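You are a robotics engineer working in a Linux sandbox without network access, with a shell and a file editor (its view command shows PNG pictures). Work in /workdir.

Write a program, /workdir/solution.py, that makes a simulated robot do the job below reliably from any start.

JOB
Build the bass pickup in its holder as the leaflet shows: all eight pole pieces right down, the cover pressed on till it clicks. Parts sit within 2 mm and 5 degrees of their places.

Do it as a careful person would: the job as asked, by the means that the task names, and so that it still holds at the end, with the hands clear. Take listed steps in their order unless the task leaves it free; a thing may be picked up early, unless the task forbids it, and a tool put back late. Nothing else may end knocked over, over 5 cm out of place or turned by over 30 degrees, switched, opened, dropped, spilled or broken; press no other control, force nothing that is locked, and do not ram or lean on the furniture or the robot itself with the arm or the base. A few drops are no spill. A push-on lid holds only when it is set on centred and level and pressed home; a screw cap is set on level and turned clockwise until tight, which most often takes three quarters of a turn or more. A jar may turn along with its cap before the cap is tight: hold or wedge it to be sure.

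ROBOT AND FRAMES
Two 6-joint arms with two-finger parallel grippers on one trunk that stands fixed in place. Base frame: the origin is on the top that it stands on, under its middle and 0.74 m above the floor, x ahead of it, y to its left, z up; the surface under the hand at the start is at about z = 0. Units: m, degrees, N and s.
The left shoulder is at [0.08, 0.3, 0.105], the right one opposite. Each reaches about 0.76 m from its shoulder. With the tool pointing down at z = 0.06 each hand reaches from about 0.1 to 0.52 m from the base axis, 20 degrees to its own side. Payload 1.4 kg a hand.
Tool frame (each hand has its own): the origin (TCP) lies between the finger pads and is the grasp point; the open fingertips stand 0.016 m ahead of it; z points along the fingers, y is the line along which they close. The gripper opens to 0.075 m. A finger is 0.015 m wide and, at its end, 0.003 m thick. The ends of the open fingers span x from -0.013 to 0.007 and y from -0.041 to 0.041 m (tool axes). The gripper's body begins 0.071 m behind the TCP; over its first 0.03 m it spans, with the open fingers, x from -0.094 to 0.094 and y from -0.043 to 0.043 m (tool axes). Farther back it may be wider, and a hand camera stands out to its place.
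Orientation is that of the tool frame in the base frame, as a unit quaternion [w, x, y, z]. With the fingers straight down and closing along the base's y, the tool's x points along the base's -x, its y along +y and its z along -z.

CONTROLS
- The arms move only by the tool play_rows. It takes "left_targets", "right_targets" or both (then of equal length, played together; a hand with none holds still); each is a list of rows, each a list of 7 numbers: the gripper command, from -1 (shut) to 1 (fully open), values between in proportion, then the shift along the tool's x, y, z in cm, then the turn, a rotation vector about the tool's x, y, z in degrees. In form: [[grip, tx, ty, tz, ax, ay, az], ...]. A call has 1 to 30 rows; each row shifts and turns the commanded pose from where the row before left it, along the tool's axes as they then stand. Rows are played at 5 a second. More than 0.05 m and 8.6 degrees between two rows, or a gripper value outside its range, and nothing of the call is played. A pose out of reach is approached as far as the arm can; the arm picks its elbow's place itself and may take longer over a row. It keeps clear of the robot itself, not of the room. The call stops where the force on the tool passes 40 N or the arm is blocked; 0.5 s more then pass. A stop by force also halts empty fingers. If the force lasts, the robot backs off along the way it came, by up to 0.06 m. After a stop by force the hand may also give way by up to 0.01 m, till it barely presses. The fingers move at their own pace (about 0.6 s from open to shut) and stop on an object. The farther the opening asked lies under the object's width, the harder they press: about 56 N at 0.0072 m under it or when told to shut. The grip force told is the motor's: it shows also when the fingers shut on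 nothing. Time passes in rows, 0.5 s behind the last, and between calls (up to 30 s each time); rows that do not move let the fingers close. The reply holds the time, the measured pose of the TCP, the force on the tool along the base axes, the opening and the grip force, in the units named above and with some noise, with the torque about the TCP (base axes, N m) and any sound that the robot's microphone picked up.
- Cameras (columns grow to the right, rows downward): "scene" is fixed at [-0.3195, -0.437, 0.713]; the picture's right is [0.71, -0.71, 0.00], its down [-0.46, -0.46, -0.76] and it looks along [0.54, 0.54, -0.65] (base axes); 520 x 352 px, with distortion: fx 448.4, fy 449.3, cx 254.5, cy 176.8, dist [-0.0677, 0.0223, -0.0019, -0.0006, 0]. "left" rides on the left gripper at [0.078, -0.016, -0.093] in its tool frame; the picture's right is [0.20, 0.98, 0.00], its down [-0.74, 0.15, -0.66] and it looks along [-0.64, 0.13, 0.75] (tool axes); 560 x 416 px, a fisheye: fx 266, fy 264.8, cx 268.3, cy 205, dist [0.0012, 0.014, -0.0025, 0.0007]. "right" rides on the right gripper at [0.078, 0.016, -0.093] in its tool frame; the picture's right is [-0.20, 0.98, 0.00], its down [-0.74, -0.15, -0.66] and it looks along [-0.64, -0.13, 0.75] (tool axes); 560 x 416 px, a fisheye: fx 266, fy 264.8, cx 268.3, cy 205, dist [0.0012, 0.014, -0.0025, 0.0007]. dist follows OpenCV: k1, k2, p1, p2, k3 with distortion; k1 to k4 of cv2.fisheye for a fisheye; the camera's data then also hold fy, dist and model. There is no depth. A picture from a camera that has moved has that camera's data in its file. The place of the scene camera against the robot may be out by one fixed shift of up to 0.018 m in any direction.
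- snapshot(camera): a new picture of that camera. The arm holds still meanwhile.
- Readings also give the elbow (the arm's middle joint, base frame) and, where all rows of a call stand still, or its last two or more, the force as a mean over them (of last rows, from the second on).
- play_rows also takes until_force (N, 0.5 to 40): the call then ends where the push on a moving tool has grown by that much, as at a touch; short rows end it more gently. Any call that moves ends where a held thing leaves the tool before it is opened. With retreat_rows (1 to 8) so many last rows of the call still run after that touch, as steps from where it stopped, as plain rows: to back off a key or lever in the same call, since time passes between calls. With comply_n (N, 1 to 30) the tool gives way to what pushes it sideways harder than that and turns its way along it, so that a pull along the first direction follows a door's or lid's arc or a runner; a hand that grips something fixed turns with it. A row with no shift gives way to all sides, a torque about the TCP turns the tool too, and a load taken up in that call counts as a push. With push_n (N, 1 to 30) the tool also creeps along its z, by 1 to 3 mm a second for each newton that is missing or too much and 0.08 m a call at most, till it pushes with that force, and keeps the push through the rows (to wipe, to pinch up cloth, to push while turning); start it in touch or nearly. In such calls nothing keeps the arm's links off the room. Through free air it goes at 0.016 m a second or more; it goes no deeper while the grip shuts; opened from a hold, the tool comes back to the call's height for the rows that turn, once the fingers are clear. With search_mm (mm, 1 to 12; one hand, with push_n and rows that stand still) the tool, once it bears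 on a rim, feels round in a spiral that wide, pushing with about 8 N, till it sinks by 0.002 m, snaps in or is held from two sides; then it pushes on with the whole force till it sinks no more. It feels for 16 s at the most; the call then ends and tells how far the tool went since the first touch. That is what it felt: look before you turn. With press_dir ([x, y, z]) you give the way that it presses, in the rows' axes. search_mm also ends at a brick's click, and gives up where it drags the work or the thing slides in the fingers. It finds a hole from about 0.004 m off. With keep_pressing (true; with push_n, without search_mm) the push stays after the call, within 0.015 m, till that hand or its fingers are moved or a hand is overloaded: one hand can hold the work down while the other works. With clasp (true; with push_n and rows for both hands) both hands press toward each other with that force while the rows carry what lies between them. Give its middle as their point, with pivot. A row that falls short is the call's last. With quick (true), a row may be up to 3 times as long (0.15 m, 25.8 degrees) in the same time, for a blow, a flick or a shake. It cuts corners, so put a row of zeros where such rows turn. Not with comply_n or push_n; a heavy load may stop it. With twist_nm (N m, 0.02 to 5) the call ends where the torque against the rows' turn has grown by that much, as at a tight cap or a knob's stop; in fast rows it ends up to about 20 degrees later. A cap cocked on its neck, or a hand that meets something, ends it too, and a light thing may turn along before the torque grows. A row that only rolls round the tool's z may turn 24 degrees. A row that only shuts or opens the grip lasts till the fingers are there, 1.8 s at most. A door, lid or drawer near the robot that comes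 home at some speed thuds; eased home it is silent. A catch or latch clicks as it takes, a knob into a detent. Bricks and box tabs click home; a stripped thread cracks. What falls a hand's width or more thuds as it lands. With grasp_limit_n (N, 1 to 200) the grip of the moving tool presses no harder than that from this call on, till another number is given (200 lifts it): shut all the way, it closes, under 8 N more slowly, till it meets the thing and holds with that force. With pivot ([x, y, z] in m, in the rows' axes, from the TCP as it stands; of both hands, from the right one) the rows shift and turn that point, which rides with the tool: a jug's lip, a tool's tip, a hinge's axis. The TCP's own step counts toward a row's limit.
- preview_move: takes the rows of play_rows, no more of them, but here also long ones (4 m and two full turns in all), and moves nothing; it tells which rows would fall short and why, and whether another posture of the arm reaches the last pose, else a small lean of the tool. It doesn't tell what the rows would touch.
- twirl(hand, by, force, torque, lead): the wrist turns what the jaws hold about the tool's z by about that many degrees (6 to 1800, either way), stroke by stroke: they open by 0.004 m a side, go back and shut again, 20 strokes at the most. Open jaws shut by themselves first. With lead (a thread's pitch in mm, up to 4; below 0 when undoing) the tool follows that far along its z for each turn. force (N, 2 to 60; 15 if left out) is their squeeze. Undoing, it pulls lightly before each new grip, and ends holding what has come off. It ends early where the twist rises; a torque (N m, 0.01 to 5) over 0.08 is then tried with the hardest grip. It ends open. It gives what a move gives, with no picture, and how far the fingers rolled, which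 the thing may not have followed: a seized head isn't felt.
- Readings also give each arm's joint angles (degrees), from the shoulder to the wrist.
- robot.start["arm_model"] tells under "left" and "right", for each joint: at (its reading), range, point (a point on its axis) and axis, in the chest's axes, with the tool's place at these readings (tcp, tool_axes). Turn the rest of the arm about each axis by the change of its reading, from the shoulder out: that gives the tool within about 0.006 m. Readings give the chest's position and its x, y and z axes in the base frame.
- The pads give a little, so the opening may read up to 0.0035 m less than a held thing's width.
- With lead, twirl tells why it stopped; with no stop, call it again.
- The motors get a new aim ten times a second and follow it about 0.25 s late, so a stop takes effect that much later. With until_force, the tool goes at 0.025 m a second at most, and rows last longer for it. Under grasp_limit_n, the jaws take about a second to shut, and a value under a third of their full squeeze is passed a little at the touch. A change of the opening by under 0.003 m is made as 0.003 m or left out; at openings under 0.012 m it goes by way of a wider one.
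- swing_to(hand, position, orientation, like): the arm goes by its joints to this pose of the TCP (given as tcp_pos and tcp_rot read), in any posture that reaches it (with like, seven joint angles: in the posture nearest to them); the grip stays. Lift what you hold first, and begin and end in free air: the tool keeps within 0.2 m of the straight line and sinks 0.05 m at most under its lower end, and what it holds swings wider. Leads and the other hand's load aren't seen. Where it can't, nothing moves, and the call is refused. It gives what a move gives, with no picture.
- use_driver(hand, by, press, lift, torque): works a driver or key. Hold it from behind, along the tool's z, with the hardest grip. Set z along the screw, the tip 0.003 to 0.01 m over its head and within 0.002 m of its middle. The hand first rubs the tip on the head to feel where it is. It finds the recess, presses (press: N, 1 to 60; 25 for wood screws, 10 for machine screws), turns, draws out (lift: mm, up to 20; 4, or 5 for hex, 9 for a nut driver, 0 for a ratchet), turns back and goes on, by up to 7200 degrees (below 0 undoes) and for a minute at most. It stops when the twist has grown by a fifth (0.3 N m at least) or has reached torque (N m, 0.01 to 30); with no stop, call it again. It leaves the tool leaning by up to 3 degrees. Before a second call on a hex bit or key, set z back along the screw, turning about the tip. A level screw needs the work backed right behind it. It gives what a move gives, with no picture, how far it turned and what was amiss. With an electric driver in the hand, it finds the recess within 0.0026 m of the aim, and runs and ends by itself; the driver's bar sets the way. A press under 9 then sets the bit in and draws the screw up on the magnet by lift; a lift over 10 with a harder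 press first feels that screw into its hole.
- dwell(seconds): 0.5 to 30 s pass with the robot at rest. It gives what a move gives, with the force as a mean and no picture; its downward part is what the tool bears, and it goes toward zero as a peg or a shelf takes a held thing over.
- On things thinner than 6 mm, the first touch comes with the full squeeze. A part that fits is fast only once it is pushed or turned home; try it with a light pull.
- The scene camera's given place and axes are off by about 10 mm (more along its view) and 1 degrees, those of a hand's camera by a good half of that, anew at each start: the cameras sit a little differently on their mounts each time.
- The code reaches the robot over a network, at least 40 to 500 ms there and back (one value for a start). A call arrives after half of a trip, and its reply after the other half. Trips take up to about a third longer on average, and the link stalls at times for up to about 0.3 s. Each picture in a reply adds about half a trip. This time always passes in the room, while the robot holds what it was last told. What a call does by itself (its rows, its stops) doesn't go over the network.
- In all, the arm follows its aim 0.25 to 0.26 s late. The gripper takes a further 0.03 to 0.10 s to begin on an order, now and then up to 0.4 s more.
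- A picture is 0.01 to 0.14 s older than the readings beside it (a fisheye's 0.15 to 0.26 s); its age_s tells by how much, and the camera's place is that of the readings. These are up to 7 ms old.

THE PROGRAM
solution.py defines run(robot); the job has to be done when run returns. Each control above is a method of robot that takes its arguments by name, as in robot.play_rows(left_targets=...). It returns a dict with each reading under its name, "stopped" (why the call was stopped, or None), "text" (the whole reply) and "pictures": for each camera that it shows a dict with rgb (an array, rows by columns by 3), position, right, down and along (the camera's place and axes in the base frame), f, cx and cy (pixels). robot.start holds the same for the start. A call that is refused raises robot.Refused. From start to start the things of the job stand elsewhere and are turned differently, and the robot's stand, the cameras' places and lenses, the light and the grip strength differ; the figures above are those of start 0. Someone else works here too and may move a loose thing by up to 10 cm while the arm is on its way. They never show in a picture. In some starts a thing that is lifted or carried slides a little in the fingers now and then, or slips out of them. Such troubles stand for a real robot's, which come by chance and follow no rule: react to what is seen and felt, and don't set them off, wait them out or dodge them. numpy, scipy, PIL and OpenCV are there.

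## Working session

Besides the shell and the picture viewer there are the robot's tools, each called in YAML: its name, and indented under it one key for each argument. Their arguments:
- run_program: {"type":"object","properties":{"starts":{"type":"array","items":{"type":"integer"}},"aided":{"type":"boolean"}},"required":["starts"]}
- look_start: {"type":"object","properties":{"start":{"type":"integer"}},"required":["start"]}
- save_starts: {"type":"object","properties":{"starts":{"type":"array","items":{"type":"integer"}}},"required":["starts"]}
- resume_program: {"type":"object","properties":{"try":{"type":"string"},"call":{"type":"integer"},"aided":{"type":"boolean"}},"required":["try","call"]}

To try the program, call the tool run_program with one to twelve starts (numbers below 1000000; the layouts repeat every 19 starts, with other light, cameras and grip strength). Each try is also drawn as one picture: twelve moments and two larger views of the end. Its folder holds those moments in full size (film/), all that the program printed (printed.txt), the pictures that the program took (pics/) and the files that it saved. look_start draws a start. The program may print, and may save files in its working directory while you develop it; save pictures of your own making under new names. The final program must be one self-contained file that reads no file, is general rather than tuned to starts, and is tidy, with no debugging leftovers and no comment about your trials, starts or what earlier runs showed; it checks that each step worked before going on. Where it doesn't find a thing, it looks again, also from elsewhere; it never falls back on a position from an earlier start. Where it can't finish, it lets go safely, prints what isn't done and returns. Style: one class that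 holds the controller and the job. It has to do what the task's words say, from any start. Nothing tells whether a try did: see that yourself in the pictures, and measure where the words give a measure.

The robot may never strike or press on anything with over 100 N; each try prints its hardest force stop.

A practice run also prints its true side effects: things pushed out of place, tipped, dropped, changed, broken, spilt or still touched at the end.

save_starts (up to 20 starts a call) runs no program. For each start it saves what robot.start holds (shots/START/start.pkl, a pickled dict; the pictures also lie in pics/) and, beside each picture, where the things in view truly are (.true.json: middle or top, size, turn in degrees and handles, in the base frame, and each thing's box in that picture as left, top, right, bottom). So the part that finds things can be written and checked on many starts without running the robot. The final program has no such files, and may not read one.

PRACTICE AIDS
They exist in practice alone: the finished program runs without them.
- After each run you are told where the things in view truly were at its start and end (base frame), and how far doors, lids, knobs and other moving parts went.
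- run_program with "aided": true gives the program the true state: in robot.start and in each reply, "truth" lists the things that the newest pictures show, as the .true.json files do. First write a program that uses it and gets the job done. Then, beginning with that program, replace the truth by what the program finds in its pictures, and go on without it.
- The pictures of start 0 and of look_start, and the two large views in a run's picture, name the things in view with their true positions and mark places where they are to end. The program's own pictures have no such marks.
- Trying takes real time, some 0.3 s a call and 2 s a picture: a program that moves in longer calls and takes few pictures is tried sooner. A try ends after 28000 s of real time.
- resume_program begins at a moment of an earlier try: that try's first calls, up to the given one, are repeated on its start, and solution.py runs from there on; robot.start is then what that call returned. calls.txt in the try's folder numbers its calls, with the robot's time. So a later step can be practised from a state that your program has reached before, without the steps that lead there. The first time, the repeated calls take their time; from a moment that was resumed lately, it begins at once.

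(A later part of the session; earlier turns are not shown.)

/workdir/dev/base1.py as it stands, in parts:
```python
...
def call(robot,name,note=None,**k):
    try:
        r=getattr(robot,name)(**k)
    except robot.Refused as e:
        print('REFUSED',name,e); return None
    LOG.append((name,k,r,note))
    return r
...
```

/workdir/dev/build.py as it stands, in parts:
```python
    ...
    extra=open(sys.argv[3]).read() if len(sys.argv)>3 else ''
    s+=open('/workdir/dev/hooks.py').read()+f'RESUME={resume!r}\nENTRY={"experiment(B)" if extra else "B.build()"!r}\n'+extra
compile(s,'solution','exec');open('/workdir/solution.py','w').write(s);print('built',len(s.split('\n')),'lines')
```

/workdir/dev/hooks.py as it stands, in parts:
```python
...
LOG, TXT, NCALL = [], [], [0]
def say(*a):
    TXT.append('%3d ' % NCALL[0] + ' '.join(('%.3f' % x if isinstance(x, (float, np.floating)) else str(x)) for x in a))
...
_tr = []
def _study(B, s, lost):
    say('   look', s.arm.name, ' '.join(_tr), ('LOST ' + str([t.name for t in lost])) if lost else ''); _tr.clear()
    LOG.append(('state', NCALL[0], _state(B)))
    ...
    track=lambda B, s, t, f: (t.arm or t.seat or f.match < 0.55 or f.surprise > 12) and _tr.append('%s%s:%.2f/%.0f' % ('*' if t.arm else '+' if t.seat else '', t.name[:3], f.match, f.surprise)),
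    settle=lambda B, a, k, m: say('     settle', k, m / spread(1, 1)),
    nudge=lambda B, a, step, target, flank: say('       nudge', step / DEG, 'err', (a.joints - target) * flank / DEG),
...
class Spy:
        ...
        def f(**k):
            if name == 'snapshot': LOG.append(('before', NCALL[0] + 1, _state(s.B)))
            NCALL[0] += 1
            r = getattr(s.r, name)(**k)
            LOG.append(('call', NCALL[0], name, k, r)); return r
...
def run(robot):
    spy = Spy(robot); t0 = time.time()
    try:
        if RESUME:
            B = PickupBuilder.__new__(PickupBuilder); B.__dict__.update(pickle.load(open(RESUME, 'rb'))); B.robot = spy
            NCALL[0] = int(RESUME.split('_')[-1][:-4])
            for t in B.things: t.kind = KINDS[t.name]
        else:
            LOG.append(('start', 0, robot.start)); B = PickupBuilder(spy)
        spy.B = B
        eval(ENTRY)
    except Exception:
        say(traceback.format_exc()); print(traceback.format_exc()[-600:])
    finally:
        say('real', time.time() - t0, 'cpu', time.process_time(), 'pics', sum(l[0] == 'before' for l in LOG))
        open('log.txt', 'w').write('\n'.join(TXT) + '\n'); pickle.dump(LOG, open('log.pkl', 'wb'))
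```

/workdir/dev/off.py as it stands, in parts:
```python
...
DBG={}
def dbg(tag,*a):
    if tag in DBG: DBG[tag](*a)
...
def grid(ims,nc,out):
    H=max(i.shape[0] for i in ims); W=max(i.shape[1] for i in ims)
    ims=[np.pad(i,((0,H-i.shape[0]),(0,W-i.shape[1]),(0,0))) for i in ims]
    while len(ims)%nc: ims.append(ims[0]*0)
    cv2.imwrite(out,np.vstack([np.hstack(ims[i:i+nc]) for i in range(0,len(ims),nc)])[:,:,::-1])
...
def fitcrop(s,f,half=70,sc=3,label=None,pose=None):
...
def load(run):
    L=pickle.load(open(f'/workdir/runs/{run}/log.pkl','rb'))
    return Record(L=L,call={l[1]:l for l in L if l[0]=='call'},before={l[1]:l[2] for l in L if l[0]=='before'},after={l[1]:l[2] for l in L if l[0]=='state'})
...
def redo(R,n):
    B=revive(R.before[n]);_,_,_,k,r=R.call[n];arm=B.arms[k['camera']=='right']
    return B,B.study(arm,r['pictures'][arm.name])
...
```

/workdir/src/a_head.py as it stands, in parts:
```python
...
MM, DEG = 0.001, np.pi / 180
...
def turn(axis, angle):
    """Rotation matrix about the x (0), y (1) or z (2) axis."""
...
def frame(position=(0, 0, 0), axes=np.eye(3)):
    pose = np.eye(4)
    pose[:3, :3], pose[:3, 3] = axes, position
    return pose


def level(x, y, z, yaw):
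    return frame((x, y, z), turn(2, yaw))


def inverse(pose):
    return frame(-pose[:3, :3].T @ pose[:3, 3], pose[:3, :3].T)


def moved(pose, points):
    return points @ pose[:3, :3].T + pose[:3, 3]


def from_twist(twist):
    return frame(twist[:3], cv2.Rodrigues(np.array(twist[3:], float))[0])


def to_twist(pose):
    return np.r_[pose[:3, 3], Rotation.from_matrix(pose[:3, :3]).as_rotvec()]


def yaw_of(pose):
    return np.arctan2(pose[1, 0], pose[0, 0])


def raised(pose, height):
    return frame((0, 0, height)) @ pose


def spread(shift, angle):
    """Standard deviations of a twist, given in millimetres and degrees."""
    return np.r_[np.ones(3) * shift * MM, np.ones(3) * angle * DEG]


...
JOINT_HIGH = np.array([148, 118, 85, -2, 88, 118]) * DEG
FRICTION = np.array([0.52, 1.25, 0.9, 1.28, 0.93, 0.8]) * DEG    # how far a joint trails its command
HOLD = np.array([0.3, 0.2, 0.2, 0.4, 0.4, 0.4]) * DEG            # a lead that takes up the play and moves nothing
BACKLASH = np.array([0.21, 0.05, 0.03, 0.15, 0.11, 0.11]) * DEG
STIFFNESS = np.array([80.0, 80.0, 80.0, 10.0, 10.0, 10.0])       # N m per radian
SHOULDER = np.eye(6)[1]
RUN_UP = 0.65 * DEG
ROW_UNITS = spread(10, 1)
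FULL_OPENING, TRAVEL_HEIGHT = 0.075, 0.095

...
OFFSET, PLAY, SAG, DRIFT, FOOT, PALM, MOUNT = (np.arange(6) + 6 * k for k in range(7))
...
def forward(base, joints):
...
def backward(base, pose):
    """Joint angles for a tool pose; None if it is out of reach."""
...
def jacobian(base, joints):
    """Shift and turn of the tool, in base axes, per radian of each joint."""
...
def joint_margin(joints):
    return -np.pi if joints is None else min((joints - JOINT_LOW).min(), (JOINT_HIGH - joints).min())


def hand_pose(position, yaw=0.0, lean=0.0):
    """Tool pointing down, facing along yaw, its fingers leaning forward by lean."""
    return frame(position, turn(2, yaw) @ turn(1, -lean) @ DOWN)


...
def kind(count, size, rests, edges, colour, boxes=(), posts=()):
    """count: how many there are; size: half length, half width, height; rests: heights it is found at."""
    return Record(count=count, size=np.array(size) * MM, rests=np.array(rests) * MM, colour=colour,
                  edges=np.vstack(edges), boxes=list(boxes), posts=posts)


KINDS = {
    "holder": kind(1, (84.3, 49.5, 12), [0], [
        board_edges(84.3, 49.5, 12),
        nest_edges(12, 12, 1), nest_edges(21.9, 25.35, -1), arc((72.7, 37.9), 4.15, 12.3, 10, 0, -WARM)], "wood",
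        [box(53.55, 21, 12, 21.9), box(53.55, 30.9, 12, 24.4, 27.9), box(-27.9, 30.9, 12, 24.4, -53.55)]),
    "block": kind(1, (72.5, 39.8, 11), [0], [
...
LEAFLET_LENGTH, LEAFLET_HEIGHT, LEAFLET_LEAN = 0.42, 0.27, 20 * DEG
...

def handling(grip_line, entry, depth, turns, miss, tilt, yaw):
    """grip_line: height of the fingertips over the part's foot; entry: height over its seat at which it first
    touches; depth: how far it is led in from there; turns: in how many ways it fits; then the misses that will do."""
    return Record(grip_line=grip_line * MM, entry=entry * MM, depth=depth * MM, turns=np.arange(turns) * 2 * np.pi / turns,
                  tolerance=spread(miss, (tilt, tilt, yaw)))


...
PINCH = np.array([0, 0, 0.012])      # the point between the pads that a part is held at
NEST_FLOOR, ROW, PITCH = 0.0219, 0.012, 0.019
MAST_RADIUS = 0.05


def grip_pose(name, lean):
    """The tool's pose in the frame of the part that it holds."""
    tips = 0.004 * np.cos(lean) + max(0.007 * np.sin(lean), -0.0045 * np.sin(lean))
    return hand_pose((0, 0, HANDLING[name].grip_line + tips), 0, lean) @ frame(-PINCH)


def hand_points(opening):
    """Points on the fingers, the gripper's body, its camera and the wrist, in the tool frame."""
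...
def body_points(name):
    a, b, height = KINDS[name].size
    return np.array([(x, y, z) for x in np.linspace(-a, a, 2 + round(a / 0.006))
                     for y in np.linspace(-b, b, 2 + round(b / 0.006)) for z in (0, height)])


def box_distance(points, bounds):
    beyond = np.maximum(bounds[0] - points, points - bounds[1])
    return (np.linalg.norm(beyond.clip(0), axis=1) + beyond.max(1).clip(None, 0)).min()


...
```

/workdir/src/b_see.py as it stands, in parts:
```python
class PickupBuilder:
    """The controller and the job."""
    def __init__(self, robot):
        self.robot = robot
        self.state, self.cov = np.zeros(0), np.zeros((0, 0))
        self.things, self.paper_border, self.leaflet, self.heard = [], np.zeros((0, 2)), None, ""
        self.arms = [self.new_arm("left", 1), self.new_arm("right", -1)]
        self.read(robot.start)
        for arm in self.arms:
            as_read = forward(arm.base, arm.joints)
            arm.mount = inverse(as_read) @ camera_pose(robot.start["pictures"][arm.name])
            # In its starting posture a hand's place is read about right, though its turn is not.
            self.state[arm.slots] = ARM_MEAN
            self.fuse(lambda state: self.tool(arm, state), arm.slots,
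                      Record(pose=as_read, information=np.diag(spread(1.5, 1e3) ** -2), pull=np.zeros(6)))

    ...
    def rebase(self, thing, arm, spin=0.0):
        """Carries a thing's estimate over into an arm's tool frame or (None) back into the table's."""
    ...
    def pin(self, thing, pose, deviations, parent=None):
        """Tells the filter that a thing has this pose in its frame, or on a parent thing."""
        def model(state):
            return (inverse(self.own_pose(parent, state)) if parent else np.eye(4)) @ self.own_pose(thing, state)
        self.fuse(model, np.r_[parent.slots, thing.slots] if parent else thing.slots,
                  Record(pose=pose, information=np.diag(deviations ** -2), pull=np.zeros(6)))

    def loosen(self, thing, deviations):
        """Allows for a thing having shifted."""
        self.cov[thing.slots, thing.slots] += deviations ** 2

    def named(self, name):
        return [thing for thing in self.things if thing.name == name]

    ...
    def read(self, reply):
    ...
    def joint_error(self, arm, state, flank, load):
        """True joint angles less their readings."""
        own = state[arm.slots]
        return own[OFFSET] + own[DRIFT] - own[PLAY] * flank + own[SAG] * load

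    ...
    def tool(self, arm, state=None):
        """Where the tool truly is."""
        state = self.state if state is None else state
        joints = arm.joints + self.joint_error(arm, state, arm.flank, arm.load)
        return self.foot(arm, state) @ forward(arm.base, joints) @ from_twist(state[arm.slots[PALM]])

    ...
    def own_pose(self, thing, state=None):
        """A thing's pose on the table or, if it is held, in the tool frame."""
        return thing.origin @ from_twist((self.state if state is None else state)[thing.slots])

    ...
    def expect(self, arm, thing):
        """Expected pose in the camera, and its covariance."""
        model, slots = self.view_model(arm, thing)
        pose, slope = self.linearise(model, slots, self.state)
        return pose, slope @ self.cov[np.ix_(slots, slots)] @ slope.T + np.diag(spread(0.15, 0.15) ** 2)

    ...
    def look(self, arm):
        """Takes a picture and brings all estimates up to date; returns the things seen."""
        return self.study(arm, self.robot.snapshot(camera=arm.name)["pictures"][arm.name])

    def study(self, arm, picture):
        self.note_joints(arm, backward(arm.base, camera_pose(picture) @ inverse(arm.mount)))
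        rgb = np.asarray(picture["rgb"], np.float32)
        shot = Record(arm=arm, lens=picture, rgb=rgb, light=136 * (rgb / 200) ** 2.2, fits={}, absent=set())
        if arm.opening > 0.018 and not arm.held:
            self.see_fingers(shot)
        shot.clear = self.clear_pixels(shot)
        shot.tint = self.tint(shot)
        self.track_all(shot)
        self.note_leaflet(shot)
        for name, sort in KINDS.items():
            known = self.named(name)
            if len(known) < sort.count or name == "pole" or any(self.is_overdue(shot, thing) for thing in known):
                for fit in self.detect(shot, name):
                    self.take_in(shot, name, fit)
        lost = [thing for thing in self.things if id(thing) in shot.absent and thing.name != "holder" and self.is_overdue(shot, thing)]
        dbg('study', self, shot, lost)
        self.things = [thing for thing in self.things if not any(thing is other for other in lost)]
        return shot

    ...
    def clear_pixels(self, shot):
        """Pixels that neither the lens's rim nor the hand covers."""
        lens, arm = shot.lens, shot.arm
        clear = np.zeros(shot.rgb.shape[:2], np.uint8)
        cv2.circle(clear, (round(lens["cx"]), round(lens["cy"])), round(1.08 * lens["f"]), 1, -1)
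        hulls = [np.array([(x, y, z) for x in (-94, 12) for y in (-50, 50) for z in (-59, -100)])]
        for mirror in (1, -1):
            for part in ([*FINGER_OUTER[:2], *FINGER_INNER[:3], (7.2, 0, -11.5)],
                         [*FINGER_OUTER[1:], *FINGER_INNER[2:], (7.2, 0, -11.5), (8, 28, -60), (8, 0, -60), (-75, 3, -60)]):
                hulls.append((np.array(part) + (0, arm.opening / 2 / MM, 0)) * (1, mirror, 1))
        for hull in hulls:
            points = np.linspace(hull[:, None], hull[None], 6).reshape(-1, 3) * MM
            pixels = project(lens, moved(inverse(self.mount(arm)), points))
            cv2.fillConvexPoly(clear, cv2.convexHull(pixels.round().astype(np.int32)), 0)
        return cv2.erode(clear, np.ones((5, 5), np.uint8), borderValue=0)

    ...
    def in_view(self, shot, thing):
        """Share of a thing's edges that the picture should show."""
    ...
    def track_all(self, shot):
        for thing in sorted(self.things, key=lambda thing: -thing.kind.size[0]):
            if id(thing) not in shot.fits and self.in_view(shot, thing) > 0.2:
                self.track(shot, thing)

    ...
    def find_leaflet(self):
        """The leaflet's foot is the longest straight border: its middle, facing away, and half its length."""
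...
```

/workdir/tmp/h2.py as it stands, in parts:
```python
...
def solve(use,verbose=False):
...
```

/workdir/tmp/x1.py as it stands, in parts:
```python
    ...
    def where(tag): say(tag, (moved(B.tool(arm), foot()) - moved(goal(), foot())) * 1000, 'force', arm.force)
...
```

```bash
cd /workdir && python3 - <<'E'
p='src/a_head.py';s=open(p).read()
s=s.replace("""FRICTION = np.array([0.52, 1.25, 0.9, 1.28, 0.93, 0.8]) * DEG    # how far a joint trails its command
""","""FRICTION = np.array([[0.47, 1.2, 0.92, 1.32, 0.9, 0.76],         # how far a joint trails its command, forward
                     [0.47, 1.6, 1.05, 1.38, 0.9, 0.76]]) * DEG  # and backward
""")
s=s.replace("FULL_OPENING, TRAVEL_HEIGHT = 0.075, 0.095","FULL_OPENING, TRAVEL_HEIGHT, HOVER = 0.075, 0.095, 0.0055")
a=s.index("def handling(");b=s.index("PINCH =")
s=s[:a]+'''def handling(grip_line, entry, caught, depth, turns, miss, tilt, yaw):
    """grip_line: height of the fingertips over the part's foot; entry: height over its seat at which it first
    touches; caught: how far it is in, from there, when it cannot miss any more; depth: how far the hand leads it
    in; turns: in how many ways it fits; then the misses that will do."""
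    return Record(grip_line=grip_line * MM, entry=entry * MM, caught=caught * MM, depth=depth * MM,
                  turns=np.arange(turns) * 2 * np.pi / turns, tolerance=spread(miss, (tilt, tilt, yaw)))


HANDLING = {"plate": handling(-4, 3.5, 2.3, 3.5, 2, 0.6, 1.2, 0.7), "coil": handling(9.5, 7.4, 1.8, 3, 2, 0.45, 1.2, 0.55),
            "pole": handling(12.5, 14, 3, 11, 24, 0.5, 1.5, 25), "cover": handling(8, 14.1, 5, 11, 2, 0.6, 1.2, 0.7)}
'''+s[b:]
open(p,'w').write(s)
p='src/b_see.py';s=open(p).read()
s=s.replace("""                hulls.append((np.array(part) + (0, arm.opening / 2 / MM, 0)) * (1, mirror, 1))""","""                hulls.append((np.array(part) + (0, gap / MM, 0)) * (1, mirror, 1))""")
s=s.replace("""        for mirror in (1, -1):
            for part in ([*FINGER""","""        gap = arm.held.kind.size[1] + 0.0005 if arm.held else arm.opening / 2
        for mirror in (1, -1):
            for part in ([*FINGER""")
s=s.replace("self.in_view(shot, thing) > 0.2:","self.in_view(shot, thing) > (0.1 if thing.arm else 0.2):")
open(p,'w').write(s)
E
cat > src/c_move.py <<'E'

    # ------------------------------------------------------------ moving

    def readings_for(self, arm, pose):
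        """The joint readings at which the tool truly has this pose; None if it is out of reach."""
        palm = from_twist(self.state[arm.slots[PALM]])
        joints = backward(arm.base, inverse(self.foot(arm, self.state)) @ pose @ inverse(palm))
        return None if joints is None else joints - self.joint_error(arm, self.state, np.zeros(6), arm.load)

    def tool_at(self, arm, joints):
        """Where the tool would truly be at other readings."""
        joints = joints + self.joint_error(arm, self.state, arm.flank, arm.load)
        return self.foot(arm, self.state) @ forward(arm.base, joints) @ from_twist(self.state[arm.slots[PALM]])

    def swing(self, arm, joints):
        """Sets the commanded pose outright; the rows are reckoned from it."""
        pose = forward(arm.base, joints)
        position, rotation = pose[:3, 3].round(4), Rotation.from_matrix(pose[:3, :3]).as_quat().round(4)
        reply = self.robot.swing_to(hand=arm.name, position=position.tolist(), orientation=np.roll(rotation, 1).tolist())
        arm.command, arm.aim = joints.copy(), frame(position, Rotation.from_quat(rotation).as_matrix())
        self.read(reply)

    def play(self, arm, commands, rest=0, **options):
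        """Leads the joints' commands through the given ones, then rests for some rows."""
        rows = []
        for command in commands:
            whole = to_twist(inverse(arm.aim) @ forward(arm.base, command))
            count = 1 + int(max(np.linalg.norm(whole[:3]) / 0.04, np.linalg.norm(whole[3:]) / (7.5 * DEG),
                                abs(command - arm.command).max() / (9 * DEG)))
            for joints in np.linspace(arm.command, command, count + 1)[1:]:
                # The robot takes two decimals of a row; what is cut off goes into the next one.
                rows.append((to_twist(inverse(arm.aim) @ forward(arm.base, joints)) / ROW_UNITS).round(2))
                arm.aim = arm.aim @ from_twist(rows[-1] * ROW_UNITS)
            arm.command = command.copy()
        rows = [[float(arm.grip), *row.tolist()] for row in rows + [np.zeros(6)] * rest]
        for first in range(0, len(rows), 30):
            reply = self.robot.play_rows(**{arm.name + "_targets": rows[first:first + 30]}, **options)
            self.read(reply)
            self.heard += reply["text"]
            dbg('played', self, arm, reply)
            cut_short = reply["stopped"] or "short" in reply["text"]
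            if cut_short:
                self.swing(arm, arm.joints)
            if arm.held and not self.has_hold(arm, arm.held):
                self.lose(arm.held)
                raise InterruptedError("a part slipped out of the fingers")
            if cut_short:
                raise InterruptedError("a move was cut short")

    def has_hold(self, arm, thing):
        return -0.004 < arm.opening - 2 * thing.kind.size[1] < 0.002

    @staticmethod
    def trail(arm, direction):
        """How far the commands have to lead joints that move in these directions."""
        return np.where(direction < 0, -arm.friction[1], arm.friction[0])

    @staticmethod
    def holding(arm):
        """Commands that keep the joints where they are."""
        return arm.joints + np.where(arm.flank < 0, -HOLD, HOLD)

    def land(self, arm, commands, target, direction):
        """Plays commands, lets the joints come to rest, takes the strain off and learns how far they trailed."""
        flank = np.where(commands[-1] < target, -1, 1)
        self.play(arm, [*commands, commands[-1], commands[-1], target + HOLD * flank])
        lag = ((target - arm.joints) * direction).clip(-0.3 * DEG, 0.3 * DEG)
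        arm.friction += 0.35 * lag * np.array([direction > 0, direction < 0])
        arm.friction = arm.friction.clip(0.6 * FRICTION, 1.5 * FRICTION)

    def glide(self, arm, path):
        """Follows a path of joint readings and slows down at its end."""
        path = np.array([arm.joints, *path])
        way = np.r_[0, np.cumsum(abs(np.diff(path, axis=0)).max(1) + 1e-9)]
        slow = way[-1] - np.array([4.5, 2.2, 0.9, 0.3, 0]) * DEG
        marks = np.r_[way[1:][way[1:] < slow[0] - DEG], slow[slow > 0]]
        path = np.array([np.interp(np.r_[0, marks], way, angles) for angles in path.T]).T
        lead, commands = arm.command - arm.joints, []
        for last, joints in zip(path, path[1:]):
            lead = np.where(abs(joints - last) > 0.02 * DEG, self.trail(arm, joints - last), lead)
            if not commands:
                commands.append(last + 0.8 * lead)
            commands.append(joints + lead)
        ending = path[-1] - path[-5:][0]
        self.land(arm, commands, path[-1], np.sign(lead) * (ending * np.sign(lead) > 0.8 * DEG))

    def go_to(self, arm, joints):
        """A short, nearly straight move."""
        count = 1 + int(np.linalg.norm(forward(arm.base, joints)[:3, 3] - forward(arm.base, arm.joints)[:3, 3]) / 0.012)
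        self.glide(arm, np.linspace(arm.joints, joints, count + 1)[1:])

    def set_grip(self, arm, opening, **options):
        arm.grip = np.clip(2 * opening / FULL_OPENING - 1, -1, 1)
        self.play(arm, [], 1, **options)

    def lifted(self, arm, joints, height):
        """The posture with the tool at least that high; the hand leans outward where it has to."""
        pose = forward(arm.base, joints)
        if pose[2, 3] >= height:
            return joints
        for lean in np.arange(0, 40, 2) * DEG:
            tip = turn(2, joints[0]) @ turn(1, -lean) @ turn(2, -joints[0])
            higher = backward(arm.base, frame((*pose[:2, 3], height), tip @ pose[:3, :3]))
            if joint_margin(higher) > min(3.5 * DEG, joint_margin(joints) - DEG):
                return higher
        return joints

    def above(self, arm, pose, height):
        return self.lifted(arm, self.readings_for(arm, pose), pose[2, 3] + height)

    def upright_path(self, arm, joints, height):
        """From a posture straight up to a height."""
        start = forward(arm.base, joints)[2, 3]
        return [self.lifted(arm, joints, z) for z in np.linspace(start, max(start, height), 2 + int(max(0, height - start) / 0.02))]

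    def level_path(self, arm, stations):
        path = []
        for a, b in zip(stations, stations[1:]):
            count = 1 + int(max(abs(b - a).max() / (7 * DEG), abs(b - a)[:3].max() / (5 * DEG)))
            path += [self.lifted(arm, joints, TRAVEL_HEIGHT) for joints in np.linspace(a, b, count + 1)[1:]]
        return path

    def travel(self, arm, goal):
        """Takes an arm to the readings goal, after the other one has made way."""
        other = self.arms[arm.side > 0]
        if not other.parked:
            self.park(other)
        arm.parked = False
        self.cross(arm, goal)

    def cross(self, arm, goal):
        """Up, across and down, drawing the arm in where the way is not clear."""
        up, down = self.upright_path(arm, arm.joints, TRAVEL_HEIGHT), self.upright_path(arm, goal, TRAVEL_HEIGHT)[::-1]
        points, best = self.arm_points(arm, arm.opening, arm.held), (-np.inf,)
        for radius in (None, 0.32, 0.24):
            stations = [up[-1], down[0]]
            if radius:
                drawn_in = backward(arm.base, hand_pose(arm.base + (radius, 0, 0), 0, 10 * DEG))
                stations[1:1] = [np.r_[joints[0], drawn_in[1:5], joints[5]] for joints in stations]
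            path = self.level_path(arm, stations)
            room = min([self.room(moved(self.tool_at(arm, joints), points), [arm.held]) for joints in path[:-1]], default=1)
            if room > best[0]:
                best = room, path
            if room > 0.012:
                break
        dbg('cross', self, arm, best[0], radius)
        self.glide(arm, up[1:] + best[1] + down[1:])

    def park(self, arm):
        self.cross(arm, backward(arm.base, hand_pose((0.24, 0.41 * arm.side, 0.125), 30 * DEG * arm.side)))
        arm.parked = True

    def arm_points(self, arm, opening, held=None):
        points = hand_points(opening)
        return np.vstack([points, moved(self.own_pose(held), body_points(held.name))]) if held else points

    def room(self, points, spared=()):
        """Least distance of some points from the mast, the leaflet and the things."""
        gaps = [np.hypot(points[:, 0], points[:, 1]).min() - MAST_RADIUS - 0.005]
        if self.leaflet:
            pose, half = self.leaflet
            sheet = np.array([(0, -half, 0), (0.2, half, LEAFLET_HEIGHT / np.cos(LEAFLET_LEAN))])
            gaps.append(box_distance(moved(inverse(pose @ frame(axes=turn(1, LEAFLET_LEAN))), points), sheet) - 0.005)
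        low = points[points[:, 2] < 0.075]
        for thing in self.things if len(low) else ():
            if not thing.arm and not any(thing is other for other in spared):
                local = moved(inverse(self.own_pose(thing)), low)
                a, b, height = thing.kind.size
                if thing.name == "pole":
                    local = np.c_[np.hypot(local[:, 0], local[:, 1]), np.zeros(len(low)), local[:, 2]]
                gaps += [box_distance(local, bounds) for bounds in [np.array([(-a, -b, 0), (a, b, height)]), *thing.kind.boxes]]
        return min(gaps)

    # ------------------------------------------------------------ fine moves
    # A joint jumps as it breaks loose, so small corrections are made with a run-up, by the few
    # joints that serve best.  The last millimetres downward are left to the shoulder alone.

    def over(self, arm, goal, gap):
        """Readings from which the shoulder, going down by gap, brings the tool to goal."""
        joints = self.readings_for(arm, goal)
        if joint_margin(joints) < DEG:
            raise InterruptedError("a place is out of reach")
        return joints - SHOULDER * gap / np.linalg.norm(goal[:2, 3] - arm.base[:2] - 0.02 * turn(2, joints[0])[:2, 0])

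    def height_over(self, arm, goal, point):
        return moved(self.tool(arm), point)[2] - moved(goal, point)[2]

    def on_arrival(self, arm, goal, point):
        """Readings at which the shoulder has brought a point of the tool to its height, and the miss there."""
        joints = arm.joints.copy()
        for _ in range(3):
            pose = self.tool_at(arm, joints)
            miss = np.r_[moved(goal, point) - moved(pose, point), to_twist(goal @ inverse(pose))[3:]]
            motion = jacobian(arm.base, joints)
            motion[:3] += np.cross(motion[3:].T, pose[:3, :3] @ point).T
            joints[1] += miss[2] / motion[2, 1]
        return joints, miss, motion

    def settle(self, arm, goal, point, tolerance, gap):
        """Lines the tool up at least gap over goal, till point and turn miss by about tolerance; gives the first miss."""
        misses = []
        for attempt in range(7):
            if self.height_over(arm, goal, point) < gap:
                self.rise(arm, gap + 0.003 - self.height_over(arm, goal, point))
            _, miss, motion = self.on_arrival(arm, goal, point)
            dbg('settle', self, arm, attempt, miss, self.height_over(arm, goal, point))
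            miss, motion = miss / tolerance, motion / tolerance[:, None]
            misses.append(np.linalg.norm(miss))
            if misses[-1] < 1 + 0.1 * attempt or attempt == 6:
                return misses[0]
            options = []
            free = [0, 2, 3, 4, 5] if arm.flank[2] > 0 or misses[-1] > 6 else [0, 3, 4, 5]
            for chosen in (list(some) for count in range(1, 6) for some in combinations(free, count)):
                step = np.zeros(6)
                step[chosen + [1]] = np.linalg.lstsq(motion[:, chosen + [1]], miss, rcond=None)[0]
                step[1] = 0
                scatter = np.sum((motion[[0, 1, 3, 4, 5]][:, chosen] * SCATTER[chosen]) ** 2)
                left = miss - motion @ step
                options.append((np.sum(np.delete(left - motion[:, 1] * left[2] / motion[2, 1], 2) ** 2) + scatter, step))
            self.nudge(arm, min(options, key=lambda option: option[0])[1])

    def nudge(self, arm, step):
        """Turns some joints by a small step, arriving on the flank that they are on."""
        moving, target, hold, flank = step != 0, arm.joints + step, self.holding(arm), np.where(arm.flank < 0, -1, 1)
        back, start = moving & (step * flank < 0.7 * RUN_UP), target - RUN_UP * flank
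        commands = [np.where(back, start + self.trail(arm, -flank), hold)] * 2 if back.any() else []
        commands += [np.where(moving, np.where(back, start, arm.joints) + 0.5 * self.trail(arm, flank), hold),
                     np.where(moving, target + self.trail(arm, flank), hold)]
        self.land(arm, commands, target, flank * moving)
        dbg('nudge', self, arm, step, target, flank)

    def lower(self, arm, goal, point, beyond=0.0):
        """Goes down to goal by the shoulder and relaxes there, or else tries to go beyond it."""
        joints, _, motion = self.on_arrival(arm, goal, point)
        start, end = arm.joints[1] + 0.7 * arm.friction[0, 1], joints[1] + arm.friction[0, 1] - beyond / motion[2, 1]
        angles = [*np.linspace(start, end, 2 + int(abs((end - start) * motion[2, 1]) / 0.004)), end]
        angles += [] if beyond else [end, joints[1] + HOLD[1]]
        self.play(arm, [np.where(SHOULDER, angle, self.holding(arm)) for angle in angles])

    def rise(self, arm, height):
        """Goes up a little by the shoulder alone."""
        step = height / jacobian(arm.base, arm.joints)[2, 1]
        angles = [*(arm.joints[1] - arm.friction[1, 1] + np.linspace(0, step, 2 + int(height / 0.008)))]
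        angles += [angles[-1], arm.joints[1] + step - HOLD[1]]
        self.play(arm, [np.where(SHOULDER, angle, self.holding(arm)) for angle in angles])

    def press(self, arm, point, force, travel=0.0):
        """Pushes straight down through a point of the tool, by leading each joint as far as its load asks."""
        motion = jacobian(arm.base, arm.joints)
        motion[:3] += np.cross(motion[3:].T, forward(arm.base, arm.joints)[:3, :3] @ point).T
        descent = np.linalg.solve(motion, (0, 0, -1.0, 0, 0, 0))
        start = arm.joints + 0.8 * self.trail(arm, descent) * abs(np.tanh(descent / 0.5))
        end = start + descent * travel - motion[2] * force / STIFFNESS
        self.play(arm, np.linspace(start, end, 2 + int(force / 4 + travel / 0.004)), 2)

    def ease(self, arm):
        """Takes the push off."""
        self.play(arm, np.linspace(arm.command, self.holding(arm), 3)[1:])
E
cat > src/d_job.py <<'E'

    # ------------------------------------------------------------ choosing a grip

    def posture_cost(self, arm, pose, points, spared):
        """How awkward it is for an arm to work at a tool pose; infinite where it cannot."""
        joints = self.readings_for(arm, pose)
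        margin = min(joint_margin(joints), joint_margin(self.readings_for(arm, raised(pose, 0.008))))
        if margin < 2.5 * DEG:
            return np.inf
        room = self.room(moved(pose, points), spared)
        if room < 0.001 or moved(pose, points)[:, 2].min() < 0.001:
            return np.inf
        return (4 * DEG / margin) ** 2 + 0.004 / room + 0.4 * joints[5] ** 2 + joints[4] ** 2 + joints[1] ** 2

    def best_turn(self, arm, name, place, grip, opening, spared):
        """Cost and turn of the best of the ways in which a part fits on a place."""
        points = hand_points(opening)
        return min((self.posture_cost(arm, place @ level(0, 0, 0, spin) @ grip, points, spared), spin)
                   for spin in HANDLING[name].turns)

    def plan(self, thing, seat, limit=np.inf):
        """The hand, lean and turn with which a part is best taken to its seat, if that costs less than limit."""
        width, best = 2 * thing.kind.size[1], None
        for arm in self.arms:
            for lean in np.array([5, 10, 0, 15, 20, 25, 30, 35, -8, -16]) * DEG:
                grip, cost = grip_pose(thing.name, lean), ((lean - 5 * DEG) / (12 * DEG)) ** 2 + 0.3 * arm.parked
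                if cost < limit:
                    taking, spin = self.best_turn(arm, thing.name, self.pose(thing), grip, width + 0.015, [thing])
                    cost += taking
                if cost < limit:
                    cost += self.best_turn(arm, thing.name, self.release_pose(seat), grip, width + 0.004, seat.spared)[0]
                if cost < limit:
                    best, limit = Record(cost=cost, thing=thing, arm=arm, spin=spin, grip=grip, lean=lean), cost
        return best

    def choose(self, seat):
        """The best plan over all loose parts that fit a seat."""
        best = None
        for thing in self.named(seat.name):
            if not thing.seat:
                best = self.plan(thing, seat, best.cost if best else np.inf) or best
        return best

    def seat_pose(self, seat):
        return self.pose(seat.parent) @ seat.offset

    def release_pose(self, seat):
        how = HANDLING[seat.name]
        return raised(self.seat_pose(seat), how.entry - how.depth)

    # ------------------------------------------------------------ taking and seating

    def lose(self, thing):
        """Forgets a thing that is not where it was thought to be."""
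        self.last_place = self.pose(thing)[:3, 3]
        if thing.arm:
            thing.arm.held = None
        self.things = [other for other in self.things if other is not thing]

    def take(self, plan):
        thing, arm = plan.thing, plan.arm
        opening = 2 * thing.kind.size[1] + 0.015

        def goal():
            return self.pose(thing) @ level(0, 0, 0, plan.spin) @ plan.grip
        arm.grip, planned = 2 * opening / FULL_OPENING - 1, goal()
        self.travel(arm, self.above(arm, planned, 0.045))
        if id(thing) not in self.look(arm).fits:
            self.lose(thing)
            raise InterruptedError(f"the {thing.name} is gone")
        self.leaflet = self.find_leaflet() or self.leaflet
        if (np.linalg.norm(goal()[:3, 3] - planned[:3, 3]) > 0.012
                or self.room(moved(goal(), hand_points(opening)), [thing]) < 0.0005):
            raise InterruptedError(f"the {thing.name} needs another grip")
        clear = thing.kind.size[2] - HANDLING[thing.name].grip_line
        self.go_to(arm, self.over(arm, goal(), clear + HOVER))
        self.settle(arm, goal(), PINCH, spread(1.0, (1.5, 1.5, 10 if thing.name == "pole" else 2)), 0)
        self.lower(arm, goal(), PINCH)
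        dbg('say', 'lowered, left', self.height_over(arm, goal(), PINCH) * 1000)
        if self.height_over(arm, goal(), PINCH) > 0.0035:
            self.loosen(thing, spread((2, 2, 0), (0, 0, 2)))
            raise InterruptedError(f"the fingers did not get round the {thing.name}")
        self.set_grip(arm, 0, grasp_limit_n=40)
        dbg('say', 'opening', arm.opening)
        if not self.has_hold(arm, thing):
            self.set_grip(arm, opening)
            self.lose(thing)
            raise InterruptedError(f"the fingers missed the {thing.name}")
        spin = plan.spin
        if thing.name == "pole":
            spin = yaw_of(inverse(self.pose(thing)) @ self.tool(arm) @ inverse(plan.grip))
        self.rebase(thing, arm, spin)
        held = self.own_pose(thing)
        dbg('say', 'in hand', to_twist(plan.grip @ held) / spread(1, 1))
        aligned = frame(held[:3, 3] * (1, 0, 1), turn(1, np.arctan2(held[0, 2], held[2, 2])))
        self.loosen(thing, spread((0.3, 5, 0.3), (5, 0.5, 5)))
        self.pin(thing, aligned, spread((1e3, 0.25, 1e3), (0.3, 1e3, 0.3)))
        self.rise(arm, 0.015)

    def insert(self, thing, seat):
        arm, how, width = thing.arm, HANDLING[thing.name], 2 * thing.kind.size[1]
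        spin = self.best_turn(arm, thing.name, self.release_pose(seat), inverse(self.own_pose(thing)), width + 0.004, seat.spared)[1]

        def goal():
            return raised(self.seat_pose(seat), how.entry) @ level(0, 0, 0, spin) @ inverse(self.own_pose(thing))

        def foot():
            return self.own_pose(thing)[:3, 3]

        def depth():
            return -self.height_over(arm, goal(), foot())
        self.travel(arm, self.above(arm, goal(), 0.025))
        self.loosen(thing, spread((0.5, 0.1, 0.5), (0.1, 0.5, 0.1)))
        self.look(arm)
        self.go_to(arm, self.over(arm, goal(), HOVER))
        for attempt in range(5):
            self.settle(arm, goal(), foot(), 2 * how.tolerance, 0.002)
            self.look(arm)
            self.settle(arm, goal(), foot(), how.tolerance, 0.002)
            self.lower(arm, goal(), foot(), 0.003)
            dbg('say', 'touch: depth', depth() * 1000, 'miss', self.on_arrival(arm, goal(), foot())[1] / spread(1, 1), 'force', arm.force)
            self.press(arm, foot(), 8)
            dbg('say', 'pressed: depth', (moved(goal(), foot()) - moved(self.tool(arm), foot())) * 1000, 'force', arm.force)
            if depth() > how.caught:
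                break
            self.look(arm)
            self.rise(arm, 0.004)
        else:
            raise RuntimeError(f"the {thing.name} does not go in")
        if depth() < how.depth - 0.001:
            self.press(arm, foot(), 8, how.depth - depth())
            dbg('say', 'pressed: depth', (moved(goal(), foot()) - moved(self.tool(arm), foot())) * 1000, 'force', arm.force)
        if thing.name == "cover":
            for force in (15, 25, 32):
                self.heard = ""
                self.press(arm, foot(), force)
                dbg('say', 'pressed: depth', force, (moved(goal(), foot()) - moved(self.tool(arm), foot())) * 1000, 'force', arm.force)
        self.ease(arm)
        self.rebase(thing, None)
        self.set_grip(arm, width + 0.005)
        thing.seat = seat
        self.loosen(thing, spread((1, 1, 10), (2, 2, 2)))
        self.pin(thing, seat.offset @ level(0, 0, 0, spin), spread((0.3, 0.3, 1.0), (0.5, 0.3, 0.4 if thing.name != "pole" else 1e3)), seat.parent)
        self.rise(arm, 0.022)
        self.look(arm)
        dbg('say', 'seated', to_twist(inverse(self.seat_pose(seat) @ level(0, 0, 0, spin)) @ self.pose(thing)) / spread(1, 1))

    def fill(self, name, parent, offset):
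        seat = Record(name=name, parent=parent, offset=frame(offset), spared=[parent] + self.seated("coil") * (name == "coil"))
        for attempt in range(6):
            try:
                plan = self.choose(seat) or self.search(seat)
                dbg('say', '=== fill', name, plan.arm.name, 'lean', plan.lean / DEG, 'cost', plan.cost, self.pose(plan.thing)[:3, 3])
                self.take(plan)
                self.insert(plan.thing, seat)
                dbg('checkpoint', self)
                return
            except InterruptedError as setback:
                print(f"Trying again: {setback}.")
                dbg('say', 'SETBACK', setback)
                dbg('checkpoint', self)
        raise RuntimeError(f"no {name} could be seated")

    # ------------------------------------------------------------ looking around

    def view(self, arm, x, y, z, yaw, lean, opening=0.02):
        arm.grip = 2 * opening / FULL_OPENING - 1
        self.travel(arm, backward(arm.base, hand_pose((x, y * arm.side, z), yaw * DEG * arm.side, lean * DEG)))
        return self.look(arm)

    def survey(self):
        for arm in self.arms:
            self.swing(arm, backward(arm.base, hand_pose((0.33, 0.29 * arm.side, 0.12))))
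        for arm in self.arms[::-1]:
            for view in SURVEY:
                self.view(arm, *view)
        self.leaflet = self.find_leaflet()
        dbg('say', 'survey', [thing.name for thing in self.things])
        dbg('checkpoint', self)

    def search(self, seat):
        """Looks from more and more places till a part for the seat is found."""
        views = [(arm, view) for arm in self.arms for view in SURVEY + MORE_VIEWS]
        views.sort(key=lambda pair: np.linalg.norm(self.last_place[:2] - np.multiply(pair[1][:2], (1, pair[0].side))))
        for arm, view in views:
            self.view(arm, *view)
            plan = self.choose(seat)
            if plan:
                return plan
        raise RuntimeError(f"no {seat.name} was found within reach")

    # ------------------------------------------------------------ the job

    def seated(self, name):
        return [thing for thing in self.named(name) if thing.seat]

    def build(self):
        if not self.things:
            self.survey()
        holder = self.named("holder")[0]
        if not self.seated("plate"):
            self.fill("plate", holder, (0, 0, NEST_FLOOR))
        plate = self.seated("plate")[0]
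        rows = sorted((-ROW, ROW), key=lambda y: moved(self.pose(plate), np.array([0, y, 0]))[0])
        for y in rows[len(self.seated("coil")):]:
            self.fill("coil", plate, (0, y, plate.kind.size[2]))
        for coil, x in [(coil, x) for coil in sorted(self.seated("coil"), key=lambda coil: self.pose(coil)[0, 3])
                        for x in np.arange(-1.5, 2) * PITCH][len(self.seated("pole")):]:
            self.fill("pole", coil, (x, 0, 0))
        self.fill("cover", plate, (0, 0, plate.kind.size[2]))
        for arm in self.arms:
            if not arm.parked:
                self.park(arm)


def run(robot):
    PickupBuilder(robot).build()
E
python3 - <<'E'
p='/workdir/src/a_head.py';s=open(p).read()
s=s.replace("BACKLASH =","SCATTER = np.array([0.09, 0.15, 0.2, 0.12, 0.1, 0.1]) * DEG      # how finely a joint can be set\nBACKLASH =",1)
s=s.replace("MAST_RADIUS = 0.05\n","""MAST_RADIUS = 0.05

# Views of the left hand, mirrored for the right one: x, y, z, yaw and lean in degrees, and perhaps an opening.
SURVEY = [(0.33, 0.29, 0.12, 0, 0, 0.075), (0.24, 0.25, 0.14, -90, 0, 0.04), (0.17, 0.10, 0.12, -100, 0), (0.32, 0.06, 0.12, -45, 10)]
MORE_VIEWS = [(0.38, 0.17, 0.11, -20, 10), (0.38, 0.38, 0.11, 30, 10), (0.24, 0.43, 0.12, 60, 0), (0.26, 0.16, 0.11, 10, 0),
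              (0.25, 0.02, 0.11, -110, 5), (0.35, 0.22, 0.11, -110, 0)]
""")
open(p,'w').write(s)
p='/workdir/src/b_see.py';s=open(p).read()
s=s.replace("""        self.arms = [self.new_arm""","""        self.last_place = np.array([0.3, 0, 0])
        self.arms = [self.new_arm""")
s=s.replace("""        self.things = [thing for thing in self.things if not any(thing is other for other in lost)]
""","""        for thing in lost:
            self.lose(thing)
""")
open(p,'w').write(s)
p='/workdir/dev/hooks.py';s=open(p).read()
s=s.replace("settle=lambda B, a, k, m: say('     settle', k, m / spread(1, 1)),","settle=lambda B, a, k, m, h: say('     settle', k, m / spread(1, 1), 'h %.1f' % (h * 1000)),")
s=s.replace("""    say('   look', s.arm.name,""","""    tr = LOG[-1][4].get('truth') or []
    for t in B.things:
        if t.arm or (t.seat and t is B.__dict__.get('_last')):
            P = B.pose(t); c = [u for u in tr if t.name[:4] in u['name'] and 'rest' not in u['name'] and 'block' not in u['name']]
            c = min(c, key=lambda u: np.linalg.norm(u['centre'][:2] - P[:2, 3])) if c else None
            if t.arm: B._last = t
            if c: _tr.append('[T-E %s tilt %s/%.1f]' % ((np.r_[c['centre'][:2], c['foot_top_z'][1]] - np.r_[moved(P, t.kind.size * (0, 0, .5))[:2], P[2, 3] + (0.01 if t.name == 'plate' else t.kind.size[2])]) * 1000, c['tilt'], np.arccos(min(1, P[2, 2])) / DEG))
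    say('   look', s.arm.name,""")
s=s.replace("            for t in B.things: t.kind = KINDS[t.name]\n","            for t in B.things: t.kind = KINDS[t.name]\n            B.__dict__.setdefault('last_place', np.array([0.3, 0, 0]))\n            for a in B.arms:\n                if a.friction.ndim == 1: a.friction = FRICTION.copy(); B.swing(a, a.joints)\n")
open(p,'w').write(s)
E
python3 - <<'E'
exec(open('/workdir/dev/off.py').read())
for v in MORE_VIEWS:
    q=backward(np.array([0.06,0.3,0.105]),hand_pose(v[:3],v[3]*DEG,v[4]*DEG));print(v,q if q is None else q/DEG,joint_margin(q)/DEG)
R=load('013_start1')
DBG['track']=lambda B,s,t,f: t.arm and print(n,t.name,len(f.edges),f.match,f.surprise,to_twist(inverse(B.expect(s.arm,t)[0])@f.pose)/spread(1,1))
for n in sorted(R.before): redo(R,n)
print([t for t in R.call[83][4]['truth'] if 'piece' in t['name']][0])
E
```

```text
(0.38, 0.17, 0.11, -20, 10) [-22.02  16.46  -1.81 -24.64   0.35   1.99] 22.639043380873765
(0.38, 0.38, 0.11, 30, 10) [ 14.7   12.97   2.59 -25.21   2.63  15.08] 23.20789682920256
(0.24, 0.43, 0.12, 60, 0) [ 39.77  -2.02  17.72 -15.7   -0.    20.23] 13.700150666279297
(0.26, 0.16, 0.11, 10, 0) [-28.54   1.18  16.82 -18.    -0.    38.54] 15.999534639259528
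(0.25, 0.02, 0.11, -110, 5) [-59.67  17.64  -3.15 -17.68  -3.85 -50.23] 15.68371811931461
(0.35, 0.22, 0.11, -110, 0) [-23.81   6.28  11.37 -17.65  -0.   -86.19] 15.651562182934764
81 pole 12 0.6551894895881469 2.6716310110088552 [ 0.16 -0.17 -0.26 -0.05 -1.09 -0.01]
83 pole 13 0.46153846153846156 1.6746278145954367 [ 0.11 -0.14 -0.32 -0.15 -0.76 -0.  ]
86 pole 13 0.5927108555589389 4.642022782925735 [ 0.46  0.06 -0.49  0.01 -1.42  0.  ]
89 pole 6 0.9292330197804056 0.21889296376372575 [-0.25 -0.03 -0.22  0.02 -0.01  0.  ]
94 pole 13 0.6923076923076923 6.245887338868239 [ 0.62  0.01 -0.53 -0.05 -1.64 -0.  ]
97 pole 6 0.7488390348677568 0.46737541790293424 [-0.35  0.07 -0.08  0.01 -0.29  0.  ]
103 pole 13 0.7300082364511368 1.2040107340010715 [-0.72 -0.    0.01  0.03  0.44 -0.  ]
106 pole 6 0.6275533499499736 0.10777715321161602 [-0.17  0.04 -0.08 -0.04 -0.08 -0.  ]
112 pole 13 0.8461538461538461 3.646616456352556 [-0.94  0.26  0.05  0.22  0.81  0.01]
115 pole 6 0.5 0.16480854398624856 [-0.02  0.1  -0.02 -0.06  0.15 -0.  ]
123 pole 13 0.6739908505631076 7.773604210318373 [ 0.79 -0.57 -0.76 -0.02 -1.1  -0.01]
126 pole 13 0.6453371207237801 4.438085609153502 [ 0.44 -0.27 -0.45 -0.04 -1.26 -0.  ]
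129 pole 13 0.5720363413691568 0.8373677604055095 [-0.01  0.01 -0.2   0.04 -0.63  0.  ]
{'name': 'pole piece', 'centre': [0.299, 0.065, 0.053], 'size': [0.01, 0.01, 0.021], 'yaw': -99.0, 'tilt': 1, 'foot_top_z': [0.042, 0.064]}
```

```bash
cd /workdir && cat > tmp/h4.py <<'E'
exec(open('/workdir/dev/off.py').read())
R=load(sys.argv[1]);ims=[]
def tr(B,s,t,f):
    if t.arm: ims.append(fitcrop(s,f,half=30,sc=9,label=f'{n} {f.match:.2f}'))
DBG['track']=tr
for n in [int(a) for a in sys.argv[2].split(',')]: redo(R,n)
ims=[(255*(i/255)**0.7).astype(np.uint8) for i in ims]
grid(ims,3,'/workdir/tmp/a.png')
E
python3 tmp/h4.py 013_start1 81,83,86,103,112,123
```

```text
(no output)
```

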